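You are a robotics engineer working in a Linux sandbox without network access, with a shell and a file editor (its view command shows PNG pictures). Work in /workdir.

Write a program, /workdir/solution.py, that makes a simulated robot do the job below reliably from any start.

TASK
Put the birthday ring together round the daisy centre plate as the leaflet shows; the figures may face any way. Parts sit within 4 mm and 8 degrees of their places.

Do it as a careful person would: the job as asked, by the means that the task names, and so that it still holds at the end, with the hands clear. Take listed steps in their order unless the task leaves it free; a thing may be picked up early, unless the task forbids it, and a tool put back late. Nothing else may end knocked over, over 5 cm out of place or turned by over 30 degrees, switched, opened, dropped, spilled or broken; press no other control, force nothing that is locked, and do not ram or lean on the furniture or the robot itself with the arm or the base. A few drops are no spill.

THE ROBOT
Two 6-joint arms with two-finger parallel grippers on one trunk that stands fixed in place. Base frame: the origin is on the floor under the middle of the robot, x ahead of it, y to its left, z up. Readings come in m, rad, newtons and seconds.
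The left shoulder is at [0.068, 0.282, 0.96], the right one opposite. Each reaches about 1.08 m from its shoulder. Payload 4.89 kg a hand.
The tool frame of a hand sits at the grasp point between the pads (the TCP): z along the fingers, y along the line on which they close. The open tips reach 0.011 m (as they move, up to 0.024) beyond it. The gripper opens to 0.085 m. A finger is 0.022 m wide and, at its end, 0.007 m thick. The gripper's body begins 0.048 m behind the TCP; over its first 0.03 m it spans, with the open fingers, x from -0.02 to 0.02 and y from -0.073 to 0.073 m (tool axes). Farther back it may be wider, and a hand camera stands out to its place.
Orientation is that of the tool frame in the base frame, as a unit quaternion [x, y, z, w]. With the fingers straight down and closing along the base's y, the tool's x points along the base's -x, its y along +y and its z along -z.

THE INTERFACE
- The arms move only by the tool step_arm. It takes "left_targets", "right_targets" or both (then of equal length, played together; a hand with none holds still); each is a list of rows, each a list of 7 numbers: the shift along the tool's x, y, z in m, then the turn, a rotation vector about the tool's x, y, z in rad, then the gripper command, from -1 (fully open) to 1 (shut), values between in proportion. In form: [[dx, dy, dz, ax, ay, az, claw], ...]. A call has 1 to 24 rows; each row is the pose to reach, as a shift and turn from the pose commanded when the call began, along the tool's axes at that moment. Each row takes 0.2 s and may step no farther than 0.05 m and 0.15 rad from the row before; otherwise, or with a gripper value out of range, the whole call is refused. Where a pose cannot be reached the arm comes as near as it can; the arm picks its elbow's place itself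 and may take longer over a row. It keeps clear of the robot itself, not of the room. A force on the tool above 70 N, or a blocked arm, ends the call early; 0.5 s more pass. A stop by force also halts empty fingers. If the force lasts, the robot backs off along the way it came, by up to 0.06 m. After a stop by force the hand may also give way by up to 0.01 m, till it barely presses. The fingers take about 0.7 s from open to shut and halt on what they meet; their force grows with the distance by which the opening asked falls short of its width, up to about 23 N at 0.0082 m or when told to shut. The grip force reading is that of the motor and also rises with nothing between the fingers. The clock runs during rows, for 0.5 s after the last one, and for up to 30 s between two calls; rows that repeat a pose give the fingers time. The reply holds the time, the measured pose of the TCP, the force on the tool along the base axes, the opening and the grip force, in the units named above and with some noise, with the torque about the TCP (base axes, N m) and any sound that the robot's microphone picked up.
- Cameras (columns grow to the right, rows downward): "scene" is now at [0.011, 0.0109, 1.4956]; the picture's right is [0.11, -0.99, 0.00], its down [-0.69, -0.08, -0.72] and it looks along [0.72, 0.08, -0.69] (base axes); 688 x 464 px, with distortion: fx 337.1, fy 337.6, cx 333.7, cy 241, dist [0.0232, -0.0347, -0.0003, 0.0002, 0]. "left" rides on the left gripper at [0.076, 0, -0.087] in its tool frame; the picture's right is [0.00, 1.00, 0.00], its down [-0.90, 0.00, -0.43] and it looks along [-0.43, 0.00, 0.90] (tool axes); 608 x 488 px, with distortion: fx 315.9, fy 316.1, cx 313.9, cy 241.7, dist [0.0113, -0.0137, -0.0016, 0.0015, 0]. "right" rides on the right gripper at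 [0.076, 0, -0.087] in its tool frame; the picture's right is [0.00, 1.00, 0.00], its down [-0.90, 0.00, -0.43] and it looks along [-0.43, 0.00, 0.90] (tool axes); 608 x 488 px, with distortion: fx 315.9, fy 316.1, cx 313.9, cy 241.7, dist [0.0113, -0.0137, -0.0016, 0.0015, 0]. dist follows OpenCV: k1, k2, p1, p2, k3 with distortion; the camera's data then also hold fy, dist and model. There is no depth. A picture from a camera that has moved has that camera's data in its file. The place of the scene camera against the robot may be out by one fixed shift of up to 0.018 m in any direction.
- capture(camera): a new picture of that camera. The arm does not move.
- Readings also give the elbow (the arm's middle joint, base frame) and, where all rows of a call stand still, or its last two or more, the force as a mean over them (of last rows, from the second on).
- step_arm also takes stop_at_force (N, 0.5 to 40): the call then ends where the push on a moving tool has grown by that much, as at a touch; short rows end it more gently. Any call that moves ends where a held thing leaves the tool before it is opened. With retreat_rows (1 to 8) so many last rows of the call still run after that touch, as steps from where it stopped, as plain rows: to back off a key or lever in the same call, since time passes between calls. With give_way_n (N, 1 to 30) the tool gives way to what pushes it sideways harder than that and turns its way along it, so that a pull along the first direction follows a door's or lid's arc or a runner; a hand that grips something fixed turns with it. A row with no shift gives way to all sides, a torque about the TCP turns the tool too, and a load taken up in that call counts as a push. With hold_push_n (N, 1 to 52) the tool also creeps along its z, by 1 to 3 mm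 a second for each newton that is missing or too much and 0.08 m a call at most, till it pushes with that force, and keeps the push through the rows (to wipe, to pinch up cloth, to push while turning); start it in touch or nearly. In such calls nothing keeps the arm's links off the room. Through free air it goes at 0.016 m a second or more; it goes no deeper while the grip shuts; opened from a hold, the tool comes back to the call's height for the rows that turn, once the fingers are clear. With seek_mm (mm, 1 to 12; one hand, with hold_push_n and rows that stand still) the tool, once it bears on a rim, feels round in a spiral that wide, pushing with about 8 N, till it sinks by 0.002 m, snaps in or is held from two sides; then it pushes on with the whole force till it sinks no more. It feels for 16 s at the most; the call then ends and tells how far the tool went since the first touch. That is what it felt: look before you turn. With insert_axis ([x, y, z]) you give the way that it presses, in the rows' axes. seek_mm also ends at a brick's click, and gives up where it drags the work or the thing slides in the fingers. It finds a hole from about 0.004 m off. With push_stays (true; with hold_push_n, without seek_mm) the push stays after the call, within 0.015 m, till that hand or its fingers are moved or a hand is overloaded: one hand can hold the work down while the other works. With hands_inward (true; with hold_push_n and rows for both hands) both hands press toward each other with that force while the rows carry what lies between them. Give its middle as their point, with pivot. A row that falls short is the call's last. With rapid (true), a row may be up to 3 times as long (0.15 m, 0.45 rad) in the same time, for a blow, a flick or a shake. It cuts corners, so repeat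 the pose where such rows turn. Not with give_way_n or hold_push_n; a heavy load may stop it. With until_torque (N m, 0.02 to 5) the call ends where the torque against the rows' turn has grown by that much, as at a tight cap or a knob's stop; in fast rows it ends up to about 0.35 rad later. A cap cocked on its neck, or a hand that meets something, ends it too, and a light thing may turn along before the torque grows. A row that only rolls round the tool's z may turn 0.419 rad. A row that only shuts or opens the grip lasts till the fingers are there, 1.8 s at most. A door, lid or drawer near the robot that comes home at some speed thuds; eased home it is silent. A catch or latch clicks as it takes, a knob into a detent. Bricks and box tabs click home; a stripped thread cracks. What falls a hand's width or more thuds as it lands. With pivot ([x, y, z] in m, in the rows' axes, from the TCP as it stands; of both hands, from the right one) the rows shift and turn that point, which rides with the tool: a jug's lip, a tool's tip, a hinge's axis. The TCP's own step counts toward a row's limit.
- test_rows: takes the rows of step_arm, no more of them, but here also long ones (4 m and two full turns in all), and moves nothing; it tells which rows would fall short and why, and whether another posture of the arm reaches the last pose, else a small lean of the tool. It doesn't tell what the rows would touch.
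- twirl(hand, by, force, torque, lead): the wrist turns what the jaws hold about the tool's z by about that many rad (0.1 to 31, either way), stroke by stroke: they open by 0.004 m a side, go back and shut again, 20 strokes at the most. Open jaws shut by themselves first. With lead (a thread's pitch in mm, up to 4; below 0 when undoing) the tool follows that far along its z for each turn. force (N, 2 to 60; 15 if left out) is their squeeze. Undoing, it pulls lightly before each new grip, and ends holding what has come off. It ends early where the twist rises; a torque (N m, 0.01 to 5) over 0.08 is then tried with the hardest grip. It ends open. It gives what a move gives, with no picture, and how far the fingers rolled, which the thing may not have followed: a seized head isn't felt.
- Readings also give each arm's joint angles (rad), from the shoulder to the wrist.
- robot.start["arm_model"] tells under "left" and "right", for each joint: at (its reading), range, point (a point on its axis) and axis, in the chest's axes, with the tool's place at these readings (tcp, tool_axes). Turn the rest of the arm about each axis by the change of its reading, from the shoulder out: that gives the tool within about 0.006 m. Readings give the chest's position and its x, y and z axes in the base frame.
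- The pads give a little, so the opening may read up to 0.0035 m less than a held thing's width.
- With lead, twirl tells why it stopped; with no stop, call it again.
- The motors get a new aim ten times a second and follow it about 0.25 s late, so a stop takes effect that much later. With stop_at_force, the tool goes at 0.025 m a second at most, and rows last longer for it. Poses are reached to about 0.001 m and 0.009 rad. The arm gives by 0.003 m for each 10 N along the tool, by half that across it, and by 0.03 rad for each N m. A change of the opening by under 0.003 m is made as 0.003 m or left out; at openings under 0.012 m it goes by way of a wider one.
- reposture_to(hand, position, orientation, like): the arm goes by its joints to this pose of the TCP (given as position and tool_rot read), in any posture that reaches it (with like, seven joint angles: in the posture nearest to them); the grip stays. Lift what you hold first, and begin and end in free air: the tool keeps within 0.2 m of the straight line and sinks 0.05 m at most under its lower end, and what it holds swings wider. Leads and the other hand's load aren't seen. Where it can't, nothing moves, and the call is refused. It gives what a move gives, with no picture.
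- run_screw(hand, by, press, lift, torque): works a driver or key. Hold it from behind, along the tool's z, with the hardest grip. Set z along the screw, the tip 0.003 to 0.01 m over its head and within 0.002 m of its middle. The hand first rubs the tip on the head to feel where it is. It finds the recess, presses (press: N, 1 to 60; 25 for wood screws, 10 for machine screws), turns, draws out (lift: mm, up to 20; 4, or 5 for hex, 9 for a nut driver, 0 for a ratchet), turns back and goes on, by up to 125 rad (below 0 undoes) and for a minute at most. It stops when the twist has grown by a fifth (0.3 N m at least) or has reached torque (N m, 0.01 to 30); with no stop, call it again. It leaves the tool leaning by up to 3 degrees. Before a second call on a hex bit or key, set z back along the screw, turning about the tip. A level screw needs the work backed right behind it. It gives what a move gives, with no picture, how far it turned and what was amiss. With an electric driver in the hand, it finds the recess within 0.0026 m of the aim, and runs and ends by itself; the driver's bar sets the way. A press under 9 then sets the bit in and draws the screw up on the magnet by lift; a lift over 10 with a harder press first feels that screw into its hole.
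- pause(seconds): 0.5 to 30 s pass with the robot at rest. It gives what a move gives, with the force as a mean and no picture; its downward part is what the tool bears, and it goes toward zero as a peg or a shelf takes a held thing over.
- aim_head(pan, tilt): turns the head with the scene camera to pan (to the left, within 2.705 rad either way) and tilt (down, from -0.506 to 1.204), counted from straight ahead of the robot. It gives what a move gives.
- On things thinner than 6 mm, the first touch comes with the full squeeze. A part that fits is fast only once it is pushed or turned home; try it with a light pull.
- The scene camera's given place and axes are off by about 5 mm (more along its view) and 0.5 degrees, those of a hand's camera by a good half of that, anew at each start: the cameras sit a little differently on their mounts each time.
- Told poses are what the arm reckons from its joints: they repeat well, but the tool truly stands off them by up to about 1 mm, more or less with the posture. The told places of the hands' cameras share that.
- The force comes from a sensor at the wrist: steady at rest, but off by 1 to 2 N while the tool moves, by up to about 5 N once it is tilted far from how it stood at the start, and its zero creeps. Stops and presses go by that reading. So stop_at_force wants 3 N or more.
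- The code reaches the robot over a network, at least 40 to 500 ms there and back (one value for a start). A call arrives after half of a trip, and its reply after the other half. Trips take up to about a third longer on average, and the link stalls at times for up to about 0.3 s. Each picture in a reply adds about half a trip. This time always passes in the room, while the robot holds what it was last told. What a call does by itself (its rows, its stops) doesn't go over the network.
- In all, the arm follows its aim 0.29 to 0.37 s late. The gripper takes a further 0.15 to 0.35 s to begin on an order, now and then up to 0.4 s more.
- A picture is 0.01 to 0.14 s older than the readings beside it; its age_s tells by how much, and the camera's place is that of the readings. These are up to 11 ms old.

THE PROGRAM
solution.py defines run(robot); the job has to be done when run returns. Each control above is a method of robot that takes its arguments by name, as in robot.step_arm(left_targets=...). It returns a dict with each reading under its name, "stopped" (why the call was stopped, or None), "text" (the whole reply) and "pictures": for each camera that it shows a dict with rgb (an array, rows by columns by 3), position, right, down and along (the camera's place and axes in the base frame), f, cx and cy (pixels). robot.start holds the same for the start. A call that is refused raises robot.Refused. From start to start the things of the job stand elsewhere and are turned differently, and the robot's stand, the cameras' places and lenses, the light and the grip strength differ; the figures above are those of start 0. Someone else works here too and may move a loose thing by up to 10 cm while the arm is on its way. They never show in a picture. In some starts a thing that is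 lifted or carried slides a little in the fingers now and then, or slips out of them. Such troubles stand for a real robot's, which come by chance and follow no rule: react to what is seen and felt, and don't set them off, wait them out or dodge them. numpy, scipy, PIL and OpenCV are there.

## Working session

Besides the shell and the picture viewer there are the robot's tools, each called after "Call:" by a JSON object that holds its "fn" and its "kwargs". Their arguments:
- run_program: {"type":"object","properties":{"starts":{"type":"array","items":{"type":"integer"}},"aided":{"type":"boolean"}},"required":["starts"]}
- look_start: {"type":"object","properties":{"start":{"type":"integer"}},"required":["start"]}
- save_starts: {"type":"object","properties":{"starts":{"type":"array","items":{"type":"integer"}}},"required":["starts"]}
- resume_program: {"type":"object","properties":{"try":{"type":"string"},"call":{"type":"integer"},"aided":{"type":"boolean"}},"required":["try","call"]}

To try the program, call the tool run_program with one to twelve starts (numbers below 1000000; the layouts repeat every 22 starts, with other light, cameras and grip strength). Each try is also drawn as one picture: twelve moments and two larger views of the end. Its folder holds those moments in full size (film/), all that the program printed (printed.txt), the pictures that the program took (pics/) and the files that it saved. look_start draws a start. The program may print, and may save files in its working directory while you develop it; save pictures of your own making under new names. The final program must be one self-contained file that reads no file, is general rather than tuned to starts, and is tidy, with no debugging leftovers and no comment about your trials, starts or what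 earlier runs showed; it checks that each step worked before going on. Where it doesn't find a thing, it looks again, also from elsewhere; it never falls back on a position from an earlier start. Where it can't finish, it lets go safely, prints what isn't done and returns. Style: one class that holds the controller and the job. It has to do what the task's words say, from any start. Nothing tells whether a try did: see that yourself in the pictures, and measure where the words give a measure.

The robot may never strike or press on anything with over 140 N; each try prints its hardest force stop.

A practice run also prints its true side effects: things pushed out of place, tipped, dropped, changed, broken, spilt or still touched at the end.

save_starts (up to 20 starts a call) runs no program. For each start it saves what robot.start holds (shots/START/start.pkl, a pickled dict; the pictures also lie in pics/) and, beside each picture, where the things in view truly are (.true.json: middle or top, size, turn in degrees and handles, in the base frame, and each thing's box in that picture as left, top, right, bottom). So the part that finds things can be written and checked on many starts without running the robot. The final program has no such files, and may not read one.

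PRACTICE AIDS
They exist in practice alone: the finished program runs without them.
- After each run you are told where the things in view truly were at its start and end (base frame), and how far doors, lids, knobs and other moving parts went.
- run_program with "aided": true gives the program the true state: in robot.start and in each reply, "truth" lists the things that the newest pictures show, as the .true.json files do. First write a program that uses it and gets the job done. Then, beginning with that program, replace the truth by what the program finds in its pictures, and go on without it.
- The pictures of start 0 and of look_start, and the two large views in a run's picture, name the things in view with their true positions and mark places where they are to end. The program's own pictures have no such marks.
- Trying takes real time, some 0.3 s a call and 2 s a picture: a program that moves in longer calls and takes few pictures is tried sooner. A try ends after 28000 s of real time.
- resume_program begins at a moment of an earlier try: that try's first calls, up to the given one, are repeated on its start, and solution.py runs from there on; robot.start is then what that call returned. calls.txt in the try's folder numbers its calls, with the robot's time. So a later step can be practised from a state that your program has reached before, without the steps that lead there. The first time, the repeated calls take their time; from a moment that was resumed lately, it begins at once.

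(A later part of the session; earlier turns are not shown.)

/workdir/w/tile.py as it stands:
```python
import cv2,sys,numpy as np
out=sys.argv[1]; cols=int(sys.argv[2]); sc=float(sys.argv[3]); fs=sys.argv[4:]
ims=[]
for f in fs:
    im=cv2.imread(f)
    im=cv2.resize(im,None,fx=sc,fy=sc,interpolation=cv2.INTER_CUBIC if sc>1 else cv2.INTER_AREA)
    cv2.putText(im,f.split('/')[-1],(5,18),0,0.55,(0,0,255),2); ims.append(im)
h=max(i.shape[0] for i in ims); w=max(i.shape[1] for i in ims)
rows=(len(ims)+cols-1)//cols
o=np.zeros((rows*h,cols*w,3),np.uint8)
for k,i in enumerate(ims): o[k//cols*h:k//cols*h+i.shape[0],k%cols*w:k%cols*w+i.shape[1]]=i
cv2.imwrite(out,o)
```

View /tmp/t.png

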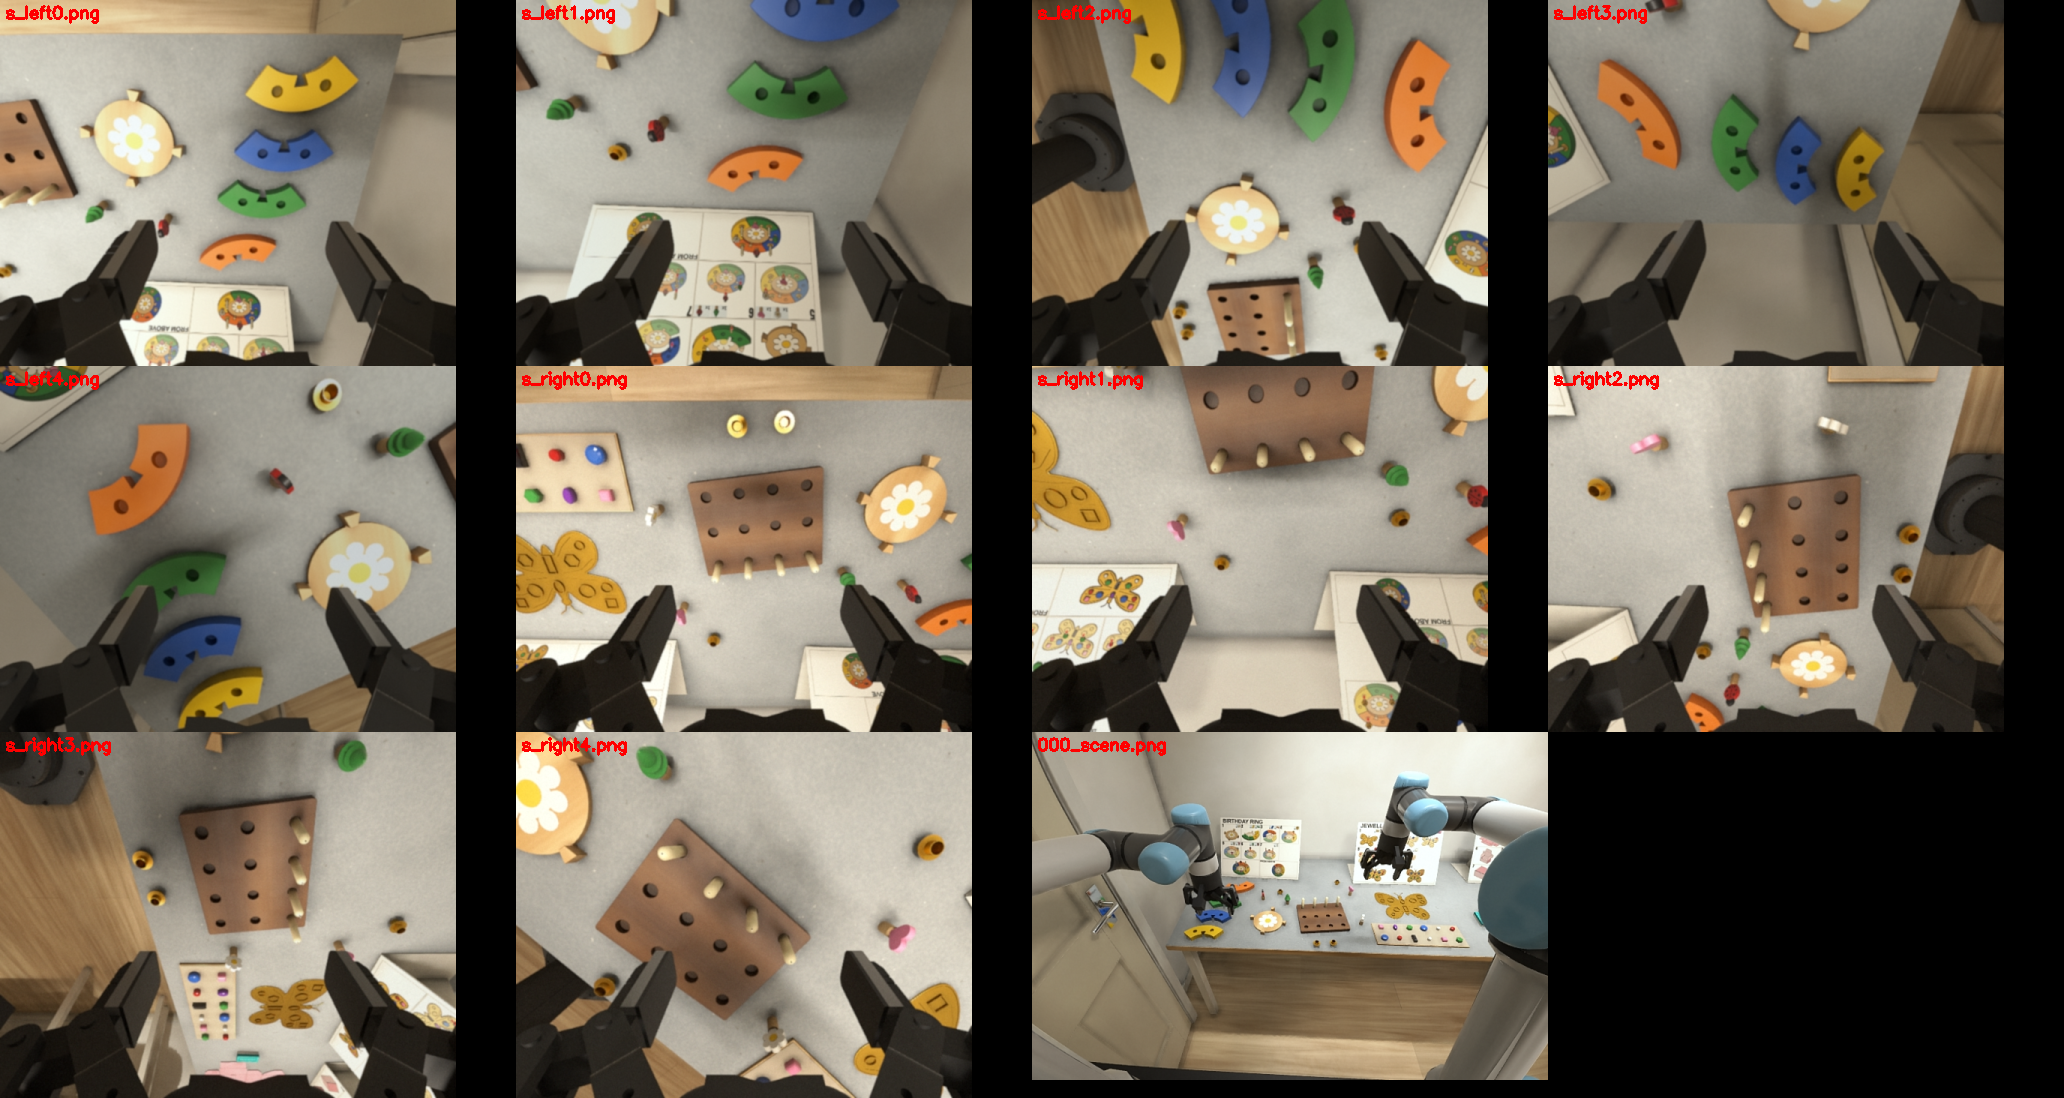

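Call:
{"fn": "run_program", "kwargs": {"starts": [10,11,12,13,14,15,16,17,18,19]}}

```text
start 10: the program ran to its end; ended at 38 s after 24 calls; force stops 0; side effects: none; picture: runs/012_start10/film.png
truly, at the start (base frame, m): daisy centre plate middle [0.729, 0.217, 0.75], turned -72.0 degrees; green ring piece middle [0.883, 0.486, 0.75], turned 15.0 degrees; brass candle holder middle [0.918, -0.169, 0.752], turned 121.0 degrees; cream candle middle [0.857, 0.034, 0.779], turned -90.0 degrees; heart figure middle [0.942, -0.114, 0.764], turned -71.0 degrees; yellow ring piece middle [0.639, 0.466, 0.75], turned 156.0 degrees; brass candle holder middle [0.924, -0.005, 0.752], turned 161.0 degrees; cream candle middle [0.857, -0.019, 0.779], turned -90.0 degrees; daisy figure middle [0.857, -0.187, 0.767], turned -70.0 degrees; orange ring piece middle [0.912, 0.201, 0.75], turned 9.0 degrees; brass candle holder middle [0.646, -0.058, 0.752], turned -55.0 degrees; cream candle middle [0.857, -0.072, 0.779], turned -90.0 degrees; ladybird figure middle [0.668, 0.076, 0.77], turned -90.0 degrees; blue ring piece middle [0.768, 0.459, 0.75], turned -8.0 degrees; brass candle holder middle [0.646, -0.161, 0.752], turned -65.0 degrees; cream candle middle [0.857, -0.125, 0.779], turned -90.0 degrees
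truly, at the end (base frame, m): daisy centre plate middle [0.729, 0.217, 0.75], turned -72.0 degrees; green ring piece middle [0.883, 0.486, 0.75], turned 15.0 degrees; brass candle holder middle [0.918, -0.169, 0.752], turned 121.0 degrees; cream candle middle [0.857, 0.034, 0.779], turned -90.0 degrees; heart figure middle [0.942, -0.114, 0.764], turned -71.0 degrees; yellow ring piece middle [0.639, 0.466, 0.75], turned 156.0 degrees; brass candle holder middle [0.924, -0.005, 0.752], turned 161.0 degrees; cream candle middle [0.857, -0.019, 0.779], turned -90.0 degrees; daisy figure middle [0.857, -0.187, 0.767], turned -70.0 degrees; orange ring piece middle [0.912, 0.201, 0.75], turned 9.0 degrees; brass candle holder middle [0.646, -0.058, 0.752], turned -55.0 degrees; cream candle middle [0.857, -0.072, 0.779], turned -90.0 degrees; ladybird figure middle [0.668, 0.076, 0.77], turned -90.0 degrees; blue ring piece middle [0.768, 0.459, 0.75], turned -8.0 degrees; brass candle holder middle [0.646, -0.161, 0.752], turned -65.0 degrees; cream candle middle [0.857, -0.125, 0.779], turned -90.0 degrees

start 11: the program ran to its end; ended at 49 s after 24 calls; force stops 0; side effects: none; picture: runs/012_start11/film.png
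truly, at the start (base frame, m): daisy centre plate middle [0.843, 0.124, 0.75], turned 90.0 degrees; green ring piece middle [0.864, 0.309, 0.75], turned 3.0 degrees; brass candle holder middle [0.943, -0.209, 0.752], turned -67.0 degrees; cream candle middle [0.857, -0.016, 0.779], turned -90.0 degrees; heart figure middle [0.726, 0.177, 0.764], turned -168.0 degrees; yellow ring piece middle [0.663, 0.398, 0.75], turned 3.0 degrees; brass candle holder middle [0.783, 0.288, 0.752], turned -173.0 degrees; cream candle middle [0.857, -0.069, 0.779], turned -90.0 degrees; daisy figure middle [0.683, -0.127, 0.767], turned -66.0 degrees; orange ring piece middle [0.963, 0.368, 0.75], turned 2.0 degrees; brass candle holder middle [0.65, -0.003, 0.752], turned -35.0 degrees; cream candle middle [0.857, -0.122, 0.779], turned -90.0 degrees; ladybird figure middle [0.973, 0.058, 0.77], turned -165.0 degrees; blue ring piece middle [0.768, 0.406, 0.75], turned -5.0 degrees; brass candle holder middle [0.916, -0.154, 0.752], turned -93.0 degrees; cream candle middle [0.857, -0.175, 0.779], turned -90.0 degrees
truly, at the end (base frame, m): daisy centre plate middle [0.843, 0.124, 0.75], turned 90.0 degrees; green ring piece middle [0.864, 0.309, 0.75], turned 3.0 degrees; brass candle holder middle [0.943, -0.209, 0.752], turned -67.0 degrees; cream candle middle [0.857, -0.016, 0.779], turned -90.0 degrees; heart figure middle [0.726, 0.177, 0.764], turned -168.0 degrees; yellow ring piece middle [0.663, 0.398, 0.75], turned 3.0 degrees; brass candle holder middle [0.783, 0.288, 0.752], turned -173.0 degrees; cream candle middle [0.857, -0.069, 0.779], turned -90.0 degrees; daisy figure middle [0.683, -0.127, 0.767], turned -66.0 degrees; orange ring piece middle [0.963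, 0.368, 0.75], turned 2.0 degrees; brass candle holder middle [0.65, -0.003, 0.752], turned -35.0 degrees; cream candle middle [0.857, -0.122, 0.779], turned -90.0 degrees; ladybird figure middle [0.973, 0.058, 0.77], turned -165.0 degrees; blue ring piece middle [0.768, 0.406, 0.75], turned -5.0 degrees; brass candle holder middle [0.916, -0.154, 0.752], turned -93.0 degrees; cream candle middle [0.857, -0.175, 0.779], turned -90.0 degrees

start 12: the program ran to its end; ended at 39 s after 24 calls; force stops 0; side effects: none; picture: runs/012_start12/film.png
truly, at the start (base frame, m): daisy centre plate middle [0.87, 0.132, 0.75], turned 39.0 degrees; green ring piece middle [0.85, 0.345, 0.75], turned 0.0 degrees; brass candle holder middle [0.685, 0.059, 0.752], turned -152.0 degrees; cream candle middle [0.857, -0.065, 0.779], turned -90.0 degrees; heart figure middle [1.006, -0.147, 0.764], turned 82.0 degrees; yellow ring piece middle [0.676, 0.347, 0.75], turned -2.0 degrees; brass candle holder middle [0.957, -0.294, 0.752], turned -46.0 degrees; cream candle middle [0.857, -0.118, 0.779], turned -90.0 degrees; daisy figure middle [0.641, -0.112, 0.767], turned 49.0 degrees; orange ring piece middle [0.962, 0.355, 0.75], turned -9.0 degrees; brass candle holder middle [0.681, -0.061, 0.752], turned 76.0 degrees; cream candle middle [0.857, -0.171, 0.779], turned -90.0 degrees; ladybird figure middle [0.699, 0.206, 0.77], turned 22.0 degrees; blue ring piece middle [0.764, 0.345, 0.75], turned 0.0 degrees; brass candle holder middle [0.623, 0.036, 0.752], turned -83.0 degrees; cream candle middle [0.857, -0.224, 0.779], turned -90.0 degrees
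truly, at the end (base frame, m): daisy centre plate middle [0.87, 0.132, 0.75], turned 39.0 degrees; green ring piece middle [0.85, 0.345, 0.75], turned 0.0 degrees; brass candle holder middle [0.685, 0.059, 0.752], turned -152.0 degrees; cream candle middle [0.857, -0.065, 0.779], turned -90.0 degrees; heart figure middle [1.006, -0.147, 0.764], turned 82.0 degrees; yellow ring piece middle [0.676, 0.347, 0.75], turned -2.0 degrees; brass candle holder middle [0.957, -0.294, 0.752], turned -46.0 degrees; cream candle middle [0.857, -0.118, 0.779], turned -90.0 degrees; daisy figure middle [0.641, -0.112, 0.767], turned 49.0 degrees; orange ring piece middle [0.962, 0.355, 0.75], turned -9.0 degrees; brass candle holder middle [0.681, -0.061, 0.752], turned 76.0 degrees; cream candle middle [0.857, -0.171, 0.779], turned -90.0 degrees; ladybird figure middle [0.699, 0.206, 0.77], turned 22.0 degrees; blue ring piece middle [0.764, 0.345, 0.75], turned 0.0 degrees; brass candle holder middle [0.623, 0.036, 0.752], turned -83.0 degrees; cream candle middle [0.857, -0.224, 0.779], turned -90.0 degrees

start 13: the program ran to its end; ended at 43 s after 24 calls; force stops 0; side effects: none; picture: runs/012_start13/film.png
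truly, at the start (base frame, m): daisy centre plate middle [0.792, 0.167, 0.75], turned -136.0 degrees; green ring piece middle [0.85, 0.395, 0.75], turned 0.0 degrees; brass candle holder middle [0.947, 0.124, 0.752], turned 38.0 degrees; cream candle middle [0.902, -0.073, 0.779], turned -104.0 degrees; heart figure middle [0.678, -0.038, 0.764], turned 5.0 degrees; yellow ring piece middle [0.67, 0.382, 0.75], turned 3.0 degrees; brass candle holder middle [0.648, 0.125, 0.752], turned 8.0 degrees; cream candle middle [0.89, -0.125, 0.779], turned -104.0 degrees; daisy figure middle [0.942, 0.033, 0.767], turned -79.0 degrees; orange ring piece middle [0.938, 0.414, 0.75], turned 1.0 degrees; brass candle holder middle [0.678, -0.242, 0.752], turned -69.0 degrees; cream candle middle [0.877, -0.176, 0.779], turned -104.0 degrees; ladybird figure middle [0.947, 0.28, 0.77], turned -74.0 degrees; blue ring piece middle [0.764, 0.395, 0.75], turned 0.0 degrees; brass candle holder middle [0.651, 0.008, 0.752], turned -40.0 degrees; cream candle middle [0.864, -0.227, 0.779], turned -104.0 degrees
truly, at the end (base frame, m): daisy centre plate middle [0.792, 0.167, 0.75], turned -136.0 degrees; green ring piece middle [0.85, 0.395, 0.75], turned 0.0 degrees; brass candle holder middle [0.947, 0.124, 0.752], turned 38.0 degrees; cream candle middle [0.902, -0.073, 0.779], turned -104.0 degrees; heart figure middle [0.678, -0.038, 0.764], turned 5.0 degrees; yellow ring piece middle [0.67, 0.382, 0.75], turned 3.0 degrees; brass candle holder middle [0.648, 0.125, 0.752], turned 8.0 degrees; cream candle middle [0.89, -0.125, 0.779], turned -104.0 degrees; daisy figure middle [0.942, 0.033, 0.767], turned -79.0 degrees; orange ring piece middle [0.938, 0.414, 0.75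], turned 1.0 degrees; brass candle holder middle [0.678, -0.242, 0.752], turned -69.0 degrees; cream candle middle [0.877, -0.176, 0.779], turned -104.0 degrees; ladybird figure middle [0.947, 0.28, 0.77], turned -74.0 degrees; blue ring piece middle [0.764, 0.395, 0.75], turned 0.0 degrees; brass candle holder middle [0.651, 0.008, 0.752], turned -40.0 degrees; cream candle middle [0.864, -0.227, 0.779], turned -104.0 degrees

start 14: the program ran to its end; ended at 38 s after 24 calls; force stops 0; side effects: none; picture: runs/012_start14/film.png
truly, at the start (base frame, m): daisy centre plate middle [0.819, 0.167, 0.75], turned 0.0 degrees; green ring piece middle [0.85, 0.345, 0.75], turned 0.0 degrees; brass candle holder middle [0.948, 0.165, 0.752], turned -70.0 degrees; cream candle middle [0.863, -0.084, 0.779], turned -86.0 degrees; heart figure middle [0.651, -0.024, 0.764], turned 67.0 degrees; yellow ring piece middle [0.677, 0.339, 0.75], turned 2.0 degrees; brass candle holder middle [0.634, -0.284, 0.752], turned -107.0 degrees; cream candle middle [0.867, -0.137, 0.779], turned -86.0 degrees; daisy figure middle [0.982, -0.049, 0.767], turned -66.0 degrees; orange ring piece middle [0.958, 0.338, 0.75], turned 0.0 degrees; brass candle holder middle [0.702, -0.008, 0.752], turned -73.0 degrees; cream candle middle [0.871, -0.19, 0.779], turned -86.0 degrees; ladybird figure middle [0.908, 0.028, 0.77], turned -101.0 degrees; blue ring piece middle [0.764, 0.345, 0.75], turned 0.0 degrees; brass candle holder middle [0.662, -0.108, 0.752], turned 111.0 degrees; cream candle middle [0.875, -0.243, 0.779], turned -86.0 degrees
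truly, at the end (base frame, m): daisy centre plate middle [0.819, 0.167, 0.75], turned 0.0 degrees; green ring piece middle [0.85, 0.345, 0.75], turned 0.0 degrees; brass candle holder middle [0.948, 0.165, 0.752], turned -70.0 degrees; cream candle middle [0.863, -0.084, 0.779], turned -86.0 degrees; heart figure middle [0.651, -0.024, 0.764], turned 67.0 degrees; yellow ring piece middle [0.677, 0.339, 0.75], turned 2.0 degrees; brass candle holder middle [0.634, -0.284, 0.752], turned -107.0 degrees; cream candle middle [0.867, -0.137, 0.779], turned -86.0 degrees; daisy figure middle [0.982, -0.049, 0.767], turned -66.0 degrees; orange ring piece middle [0.958, 0.338, 0.75], turned 0.0 degrees; brass candle holder middle [0.702, -0.008, 0.752], turned -73.0 degrees; cream candle middle [0.871, -0.19, 0.779], turned -86.0 degrees; ladybird figure middle [0.908, 0.028, 0.77], turned -101.0 degrees; blue ring piece middle [0.764, 0.345, 0.75], turned 0.0 degrees; brass candle holder middle [0.662, -0.108, 0.752], turned 111.0 degrees; cream candle middle [0.875, -0.243, 0.779], turned -86.0 degrees

start 15: the program ran to its end; ended at 42 s after 24 calls; force stops 0; side effects: none; picture: runs/012_start15/film.png
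truly, at the start (base frame, m): daisy centre plate middle [0.859, 0.183, 0.75], turned 2.0 degrees; green ring piece middle [0.897, 0.467, 0.75], turned 4.0 degrees; brass candle holder middle [0.711, 0.304, 0.752], turned -66.0 degrees; cream candle middle [0.857, 0.034, 0.779], turned -90.0 degrees; heart figure middle [0.949, 0.005, 0.764], turned 126.0 degrees; yellow ring piece middle [0.676, 0.448, 0.75], turned 1.0 degrees; brass candle holder middle [0.711, 0.095, 0.752], turned 32.0 degrees; cream candle middle [0.857, -0.019, 0.779], turned -90.0 degrees; daisy figure middle [0.676, -0.14, 0.767], turned -160.0 degrees; orange ring piece middle [1.034, 0.467, 0.75], turned -19.0 degrees; brass candle holder middle [0.737, -0.125, 0.756], turned 13.0 degrees; cream candle middle [0.857, -0.072, 0.779], turned -90.0 degrees; ladybird figure middle [0.704, -0.014, 0.77], turned -50.0 degrees; blue ring piece middle [0.78, 0.427, 0.75], turned 1.0 degrees; brass candle holder middle [0.729, 0.251, 0.752], turned 59.0 degrees; cream candle middle [0.857, -0.125, 0.779], turned -90.0 degrees
truly, at the end (base frame, m): daisy centre plate middle [0.859, 0.183, 0.75], turned 2.0 degrees; green ring piece middle [0.897, 0.467, 0.75], turned 4.0 degrees; brass candle holder middle [0.711, 0.304, 0.752], turned -66.0 degrees; cream candle middle [0.857, 0.034, 0.779], turned -90.0 degrees; heart figure middle [0.949, 0.005, 0.764], turned 126.0 degrees; yellow ring piece middle [0.676, 0.448, 0.75], turned 1.0 degrees; brass candle holder middle [0.711, 0.095, 0.752], turned 32.0 degrees; cream candle middle [0.857, -0.019, 0.779], turned -90.0 degrees; daisy figure middle [0.676, -0.14, 0.767], turned -160.0 degrees; orange ring piece middle [1.034, 0.467, 0.75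], turned -19.0 degrees; brass candle holder middle [0.737, -0.125, 0.756], turned 13.0 degrees; cream candle middle [0.857, -0.072, 0.779], turned -90.0 degrees; ladybird figure middle [0.704, -0.014, 0.77], turned -50.0 degrees; blue ring piece middle [0.78, 0.427, 0.75], turned 1.0 degrees; brass candle holder middle [0.729, 0.251, 0.752], turned 59.0 degrees; cream candle middle [0.857, -0.125, 0.779], turned -90.0 degrees

start 16: the program ran to its end; ended at 42 s after 24 calls; force stops 0; side effects: none; picture: runs/012_start16/film.png
truly, at the start (base frame, m): daisy centre plate middle [0.81, 0.116, 0.75], turned -90.0 degrees; green ring piece middle [0.856, 0.338, 0.75], turned 3.0 degrees; brass candle holder middle [0.694, 0.032, 0.752], turned 122.0 degrees; cream candle middle [0.855, -0.069, 0.779], turned -90.0 degrees; heart figure middle [0.971, 0.056, 0.764], turned -1.0 degrees; yellow ring piece middle [0.638, 0.369, 0.75], turned 151.0 degrees; brass candle holder middle [0.923, -0.175, 0.752], turned 114.0 degrees; cream candle middle [0.855, -0.122, 0.779], turned -90.0 degrees; daisy figure middle [0.642, -0.073, 0.767], turned 16.0 degrees; orange ring piece middle [0.958, 0.304, 0.75], turned 177.0 degrees; brass candle holder middle [0.885, -0.003, 0.752], turned -130.0 degrees; cream candle middle [0.856, -0.175, 0.779], turned -90.0 degrees; ladybird figure middle [0.64, -0.119, 0.77], turned -38.0 degrees; blue ring piece middle [0.758, 0.34, 0.75], turned 1.0 degrees; brass candle holder middle [0.979, -0.11, 0.752], turned 61.0 degrees; cream candle middle [0.856, -0.228, 0.779], turned -90.0 degrees
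truly, at the end (base frame, m): daisy centre plate middle [0.81, 0.116, 0.75], turned -90.0 degrees; green ring piece middle [0.856, 0.338, 0.75], turned 3.0 degrees; brass candle holder middle [0.694, 0.032, 0.752], turned 122.0 degrees; cream candle middle [0.855, -0.069, 0.779], turned -90.0 degrees; heart figure middle [0.971, 0.056, 0.764], turned -1.0 degrees; yellow ring piece middle [0.638, 0.369, 0.75], turned 151.0 degrees; brass candle holder middle [0.923, -0.175, 0.752], turned 114.0 degrees; cream candle middle [0.855, -0.122, 0.779], turned -90.0 degrees; daisy figure middle [0.642, -0.073, 0.767], turned 16.0 degrees; orange ring piece middle [0.958, 0.304, 0.75], turned 177.0 degrees; brass candle holder middle [0.885, -0.003, 0.752], turned -130.0 degrees; cream candle middle [0.856, -0.175, 0.779], turned -90.0 degrees; ladybird figure middle [0.64, -0.119, 0.77], turned -38.0 degrees; blue ring piece middle [0.758, 0.34, 0.75], turned 1.0 degrees; brass candle holder middle [0.979, -0.11, 0.752], turned 61.0 degrees; cream candle middle [0.856, -0.228, 0.779], turned -90.0 degrees

start 17: the program ran to its end; ended at 38 s after 24 calls; force stops 0; side effects: none; picture: runs/012_start17/film.png
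truly, at the start (base frame, m): daisy centre plate middle [0.688, 0.1, 0.75], turned 152.0 degrees; green ring piece middle [0.751, 0.332, 0.75], turned 171.0 degrees; brass candle holder middle [0.923, -0.024, 0.752], turned 147.0 degrees; cream candle middle [0.856, -0.093, 0.779], turned -92.0 degrees; heart figure middle [0.959, -0.236, 0.764], turned -78.0 degrees; yellow ring piece middle [0.645, 0.392, 0.75], turned -178.0 degrees; brass candle holder middle [0.662, -0.072, 0.752], turned -19.0 degrees; cream candle middle [0.855, -0.146, 0.779], turned -92.0 degrees; daisy figure middle [0.948, -0.189, 0.767], turned 9.0 degrees; orange ring piece middle [0.948, 0.357, 0.75], turned -39.0 degrees; brass candle holder middle [0.654, -0.237, 0.752], turned -179.0 degrees; cream candle middle [0.853, -0.199, 0.779], turned -92.0 degrees; ladybird figure middle [0.881, 0.052, 0.77], turned 39.0 degrees; blue ring piece middle [0.901, 0.137, 0.75], turned -83.0 degrees; brass candle holder middle [0.67, -0.185, 0.752], turned -78.0 degrees; cream candle middle [0.852, -0.252, 0.779], turned -92.0 degrees
truly, at the end (base frame, m): daisy centre plate middle [0.688, 0.1, 0.75], turned 152.0 degrees; green ring piece middle [0.751, 0.332, 0.75], turned 171.0 degrees; brass candle holder middle [0.923, -0.024, 0.752], turned 147.0 degrees; cream candle middle [0.856, -0.093, 0.779], turned -92.0 degrees; heart figure middle [0.959, -0.236, 0.764], turned -78.0 degrees; yellow ring piece middle [0.645, 0.392, 0.75], turned -178.0 degrees; brass candle holder middle [0.662, -0.072, 0.752], turned -19.0 degrees; cream candle middle [0.855, -0.146, 0.779], turned -92.0 degrees; daisy figure middle [0.948, -0.189, 0.767], turned 9.0 degrees; orange ring piece middle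 [0.948, 0.357, 0.75], turned -39.0 degrees; brass candle holder middle [0.654, -0.237, 0.752], turned -179.0 degrees; cream candle middle [0.853, -0.199, 0.779], turned -92.0 degrees; ladybird figure middle [0.881, 0.052, 0.77], turned 39.0 degrees; blue ring piece middle [0.901, 0.137, 0.75], turned -83.0 degrees; brass candle holder middle [0.67, -0.185, 0.752], turned -78.0 degrees; cream candle middle [0.852, -0.252, 0.779], turned -92.0 degrees

start 18: the program ran to its end; ended at 40 s after 24 calls; force stops 0; side effects: none; picture: runs/012_start18/film.png
truly, at the start (base frame, m): daisy centre plate middle [0.916, 0.112, 0.75], turned 84.0 degrees; green ring piece middle [0.85, 0.345, 0.75], turned 0.0 degrees; brass candle holder middle [0.645, 0.193, 0.752], turned -10.0 degrees; cream candle middle [0.883, -0.102, 0.779], turned -81.0 degrees; heart figure middle [0.793, 0.189, 0.764], turned -170.0 degrees; yellow ring piece middle [0.672, 0.35, 0.75], turned 3.0 degrees; brass candle holder middle [0.69, -0.14, 0.752], turned -73.0 degrees; cream candle middle [0.891, -0.154, 0.779], turned -81.0 degrees; daisy figure middle [0.721, -0.014, 0.767], turned -1.0 degrees; orange ring piece middle [0.976, 0.338, 0.75], turned -33.0 degrees; brass candle holder middle [0.716, 0.189, 0.752], turned -113.0 degrees; cream candle middle [0.9, -0.206, 0.779], turned -81.0 degrees; ladybird figure middle [0.633, 0.054, 0.77], turned 179.0 degrees; blue ring piece middle [0.764, 0.372, 0.75], turned 2.0 degrees; brass candle holder middle [0.659, -0.255, 0.752], turned -116.0 degrees; cream candle middle [0.908, -0.259, 0.779], turned -81.0 degrees
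truly, at the end (base frame, m): daisy centre plate middle [0.916, 0.112, 0.75], turned 84.0 degrees; green ring piece middle [0.85, 0.345, 0.75], turned 0.0 degrees; brass candle holder middle [0.645, 0.193, 0.752], turned -10.0 degrees; cream candle middle [0.883, -0.102, 0.779], turned -81.0 degrees; heart figure middle [0.793, 0.189, 0.764], turned -170.0 degrees; yellow ring piece middle [0.672, 0.35, 0.75], turned 3.0 degrees; brass candle holder middle [0.69, -0.14, 0.752], turned -73.0 degrees; cream candle middle [0.891, -0.154, 0.779], turned -81.0 degrees; daisy figure middle [0.721, -0.014, 0.767], turned -1.0 degrees; orange ring piece middle [0.976, 0.338, 0.75], turned -33.0 degrees; brass candle holder middle [0.716, 0.189, 0.752], turned -113.0 degrees; cream candle middle [0.9, -0.206, 0.779], turned -81.0 degrees; ladybird figure middle [0.633, 0.054, 0.77], turned 179.0 degrees; blue ring piece middle [0.764, 0.372, 0.75], turned 2.0 degrees; brass candle holder middle [0.659, -0.255, 0.752], turned -116.0 degrees; cream candle middle [0.908, -0.259, 0.779], turned -81.0 degrees

start 19: the program ran to its end; ended at 44 s after 24 calls; force stops 0; side effects: none; picture: runs/012_start19/film.png
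truly, at the start (base frame, m): daisy centre plate middle [0.777, 0.161, 0.75], turned -85.0 degrees; green ring piece middle [0.851, 0.419, 0.75], turned 1.0 degrees; brass candle holder middle [0.652, 0.182, 0.752], turned -118.0 degrees; cream candle middle [0.759, 0.014, 0.779], turned -88.0 degrees; heart figure middle [0.897, -0.2, 0.764], turned -74.0 degrees; yellow ring piece middle [0.652, 0.414, 0.75], turned 1.0 degrees; brass candle holder middle [0.955, 0.046, 0.752], turned -91.0 degrees; cream candle middle [0.761, -0.039, 0.779], turned -88.0 degrees; daisy figure middle [0.89, 0.023, 0.767], turned -167.0 degrees; orange ring piece middle [0.956, 0.386, 0.75], turned 177.0 degrees; brass candle holder middle [0.827, 0.007, 0.752], turned 174.0 degrees; cream candle middle [0.762, -0.092, 0.779], turned -88.0 degrees; ladybird figure middle [0.797, -0.09, 0.77], turned 80.0 degrees; blue ring piece middle [0.757, 0.367, 0.75], turned -7.0 degrees; brass candle holder middle [0.746, -0.22, 0.752], turned 168.0 degrees; cream candle middle [0.764, -0.145, 0.779], turned -88.0 degrees
truly, at the end (base frame, m): daisy centre plate middle [0.777, 0.161, 0.75], turned -85.0 degrees; green ring piece middle [0.851, 0.419, 0.75], turned 1.0 degrees; brass candle holder middle [0.652, 0.182, 0.752], turned -118.0 degrees; cream candle middle [0.759, 0.014, 0.779], turned -88.0 degrees; heart figure middle [0.897, -0.2, 0.764], turned -74.0 degrees; yellow ring piece middle [0.652, 0.414, 0.75], turned 1.0 degrees; brass candle holder middle [0.955, 0.046, 0.752], turned -91.0 degrees; cream candle middle [0.761, -0.039, 0.779], turned -88.0 degrees; daisy figure middle [0.89, 0.023, 0.767], turned -167.0 degrees; orange ring piece middle [0.956, 0.386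, 0.75], turned 177.0 degrees; brass candle holder middle [0.827, 0.007, 0.752], turned 174.0 degrees; cream candle middle [0.762, -0.092, 0.779], turned -88.0 degrees; ladybird figure middle [0.797, -0.09, 0.77], turned 80.0 degrees; blue ring piece middle [0.757, 0.367, 0.75], turned -7.0 degrees; brass candle holder middle [0.746, -0.22, 0.752], turned 168.0 degrees; cream candle middle [0.764, -0.145, 0.779], turned -88.0 degrees
```

```bash
cd /workdir; python w/tile.py /tmp/t.png 3 1 runs/012_start15/s_left0.png runs/012_start15/s_right0.png runs/012_start19/s_right0.png runs/012_start16/s_right0.png runs/012_start11/s_left0.png runs/012_start17/s_left0.png
```

```text
(no output)
```

View /tmp/t.png

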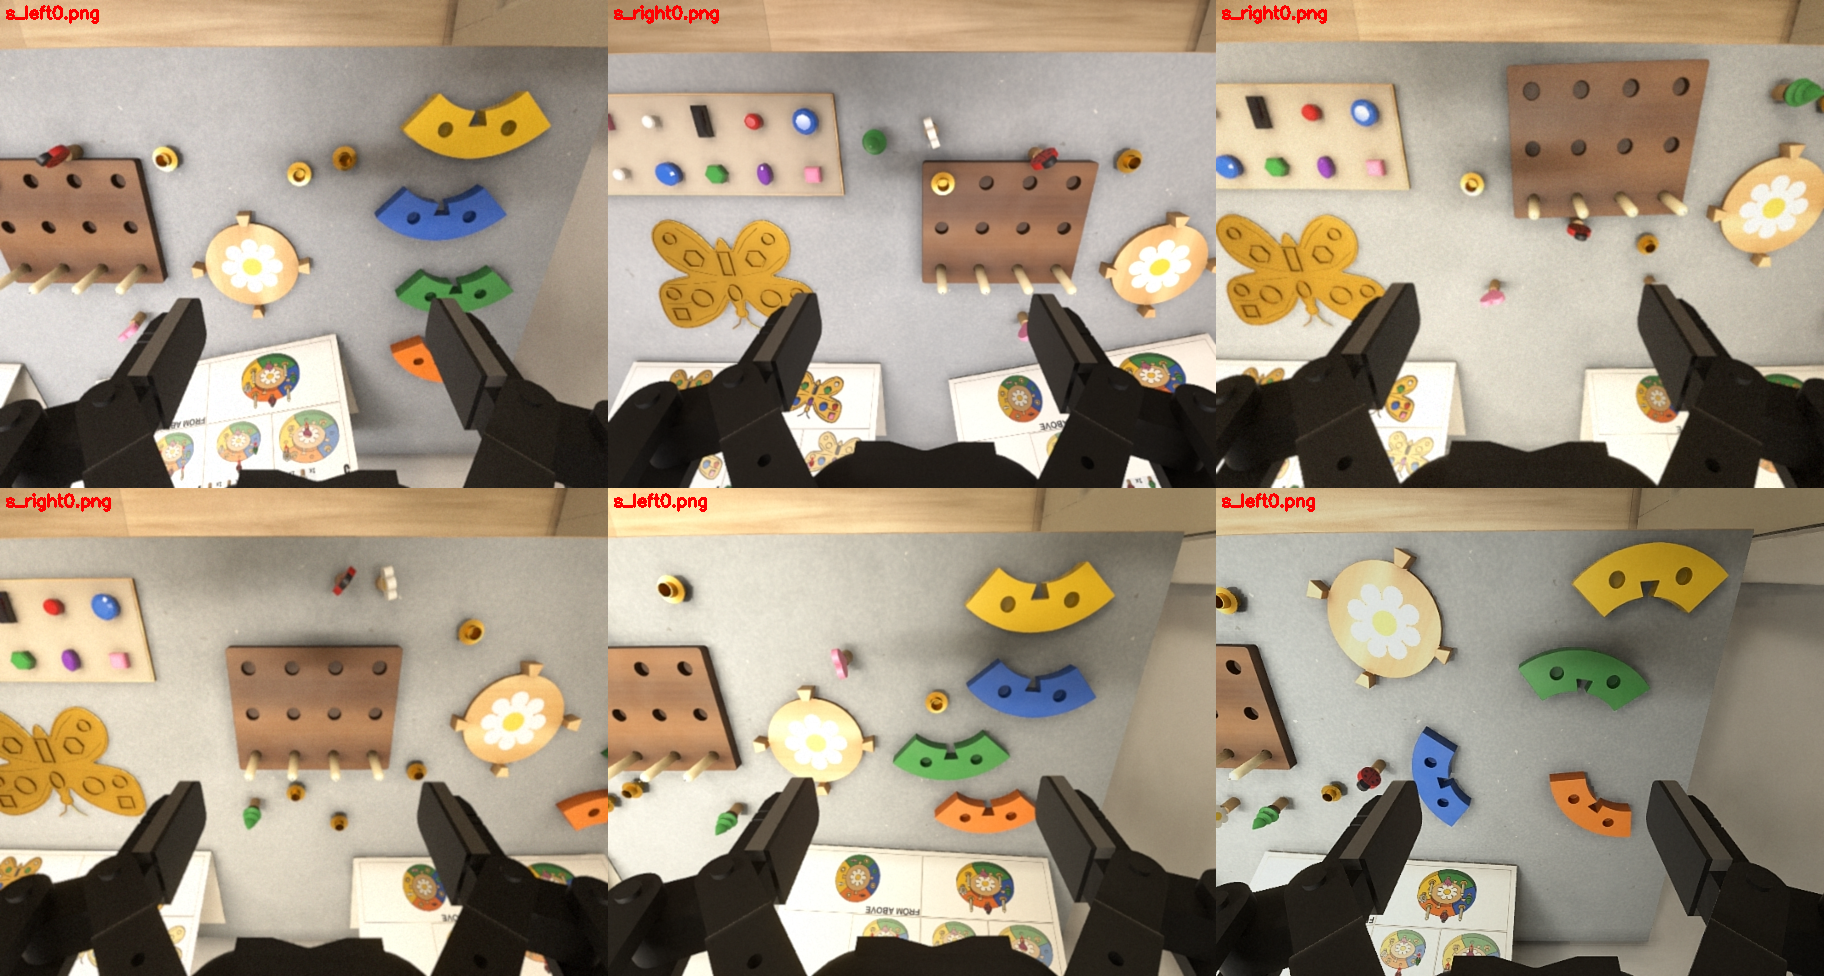

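```bash
cd /workdir; for s in 0 1 2 3 4 5 6 7 8 9; do ln -sfn /workdir/runs/011_start$s w/sv$s; done; for s in 10 11 12 13 14 15 16 17 18 19; do ln -sfn /workdir/runs/012_start$s w/sv$s; done
cat > /tmp/a.py <<'E'
import cv2,numpy as np
ims=[]
for s in range(20):
    im=cv2.imread(f'/workdir/w/sv{s}/s_left1.png')[200:488,60:548][::-1,::-1].copy()
    cv2.putText(im,str(s),(5,25),0,0.9,(0,0,255),2); ims.append(im)
cv2.imwrite('/tmp/t.png',np.vstack([np.hstack(ims[i:i+4]) for i in range(0,20,4)]))
E
python /tmp/a.py
```

```text
(no output)
```

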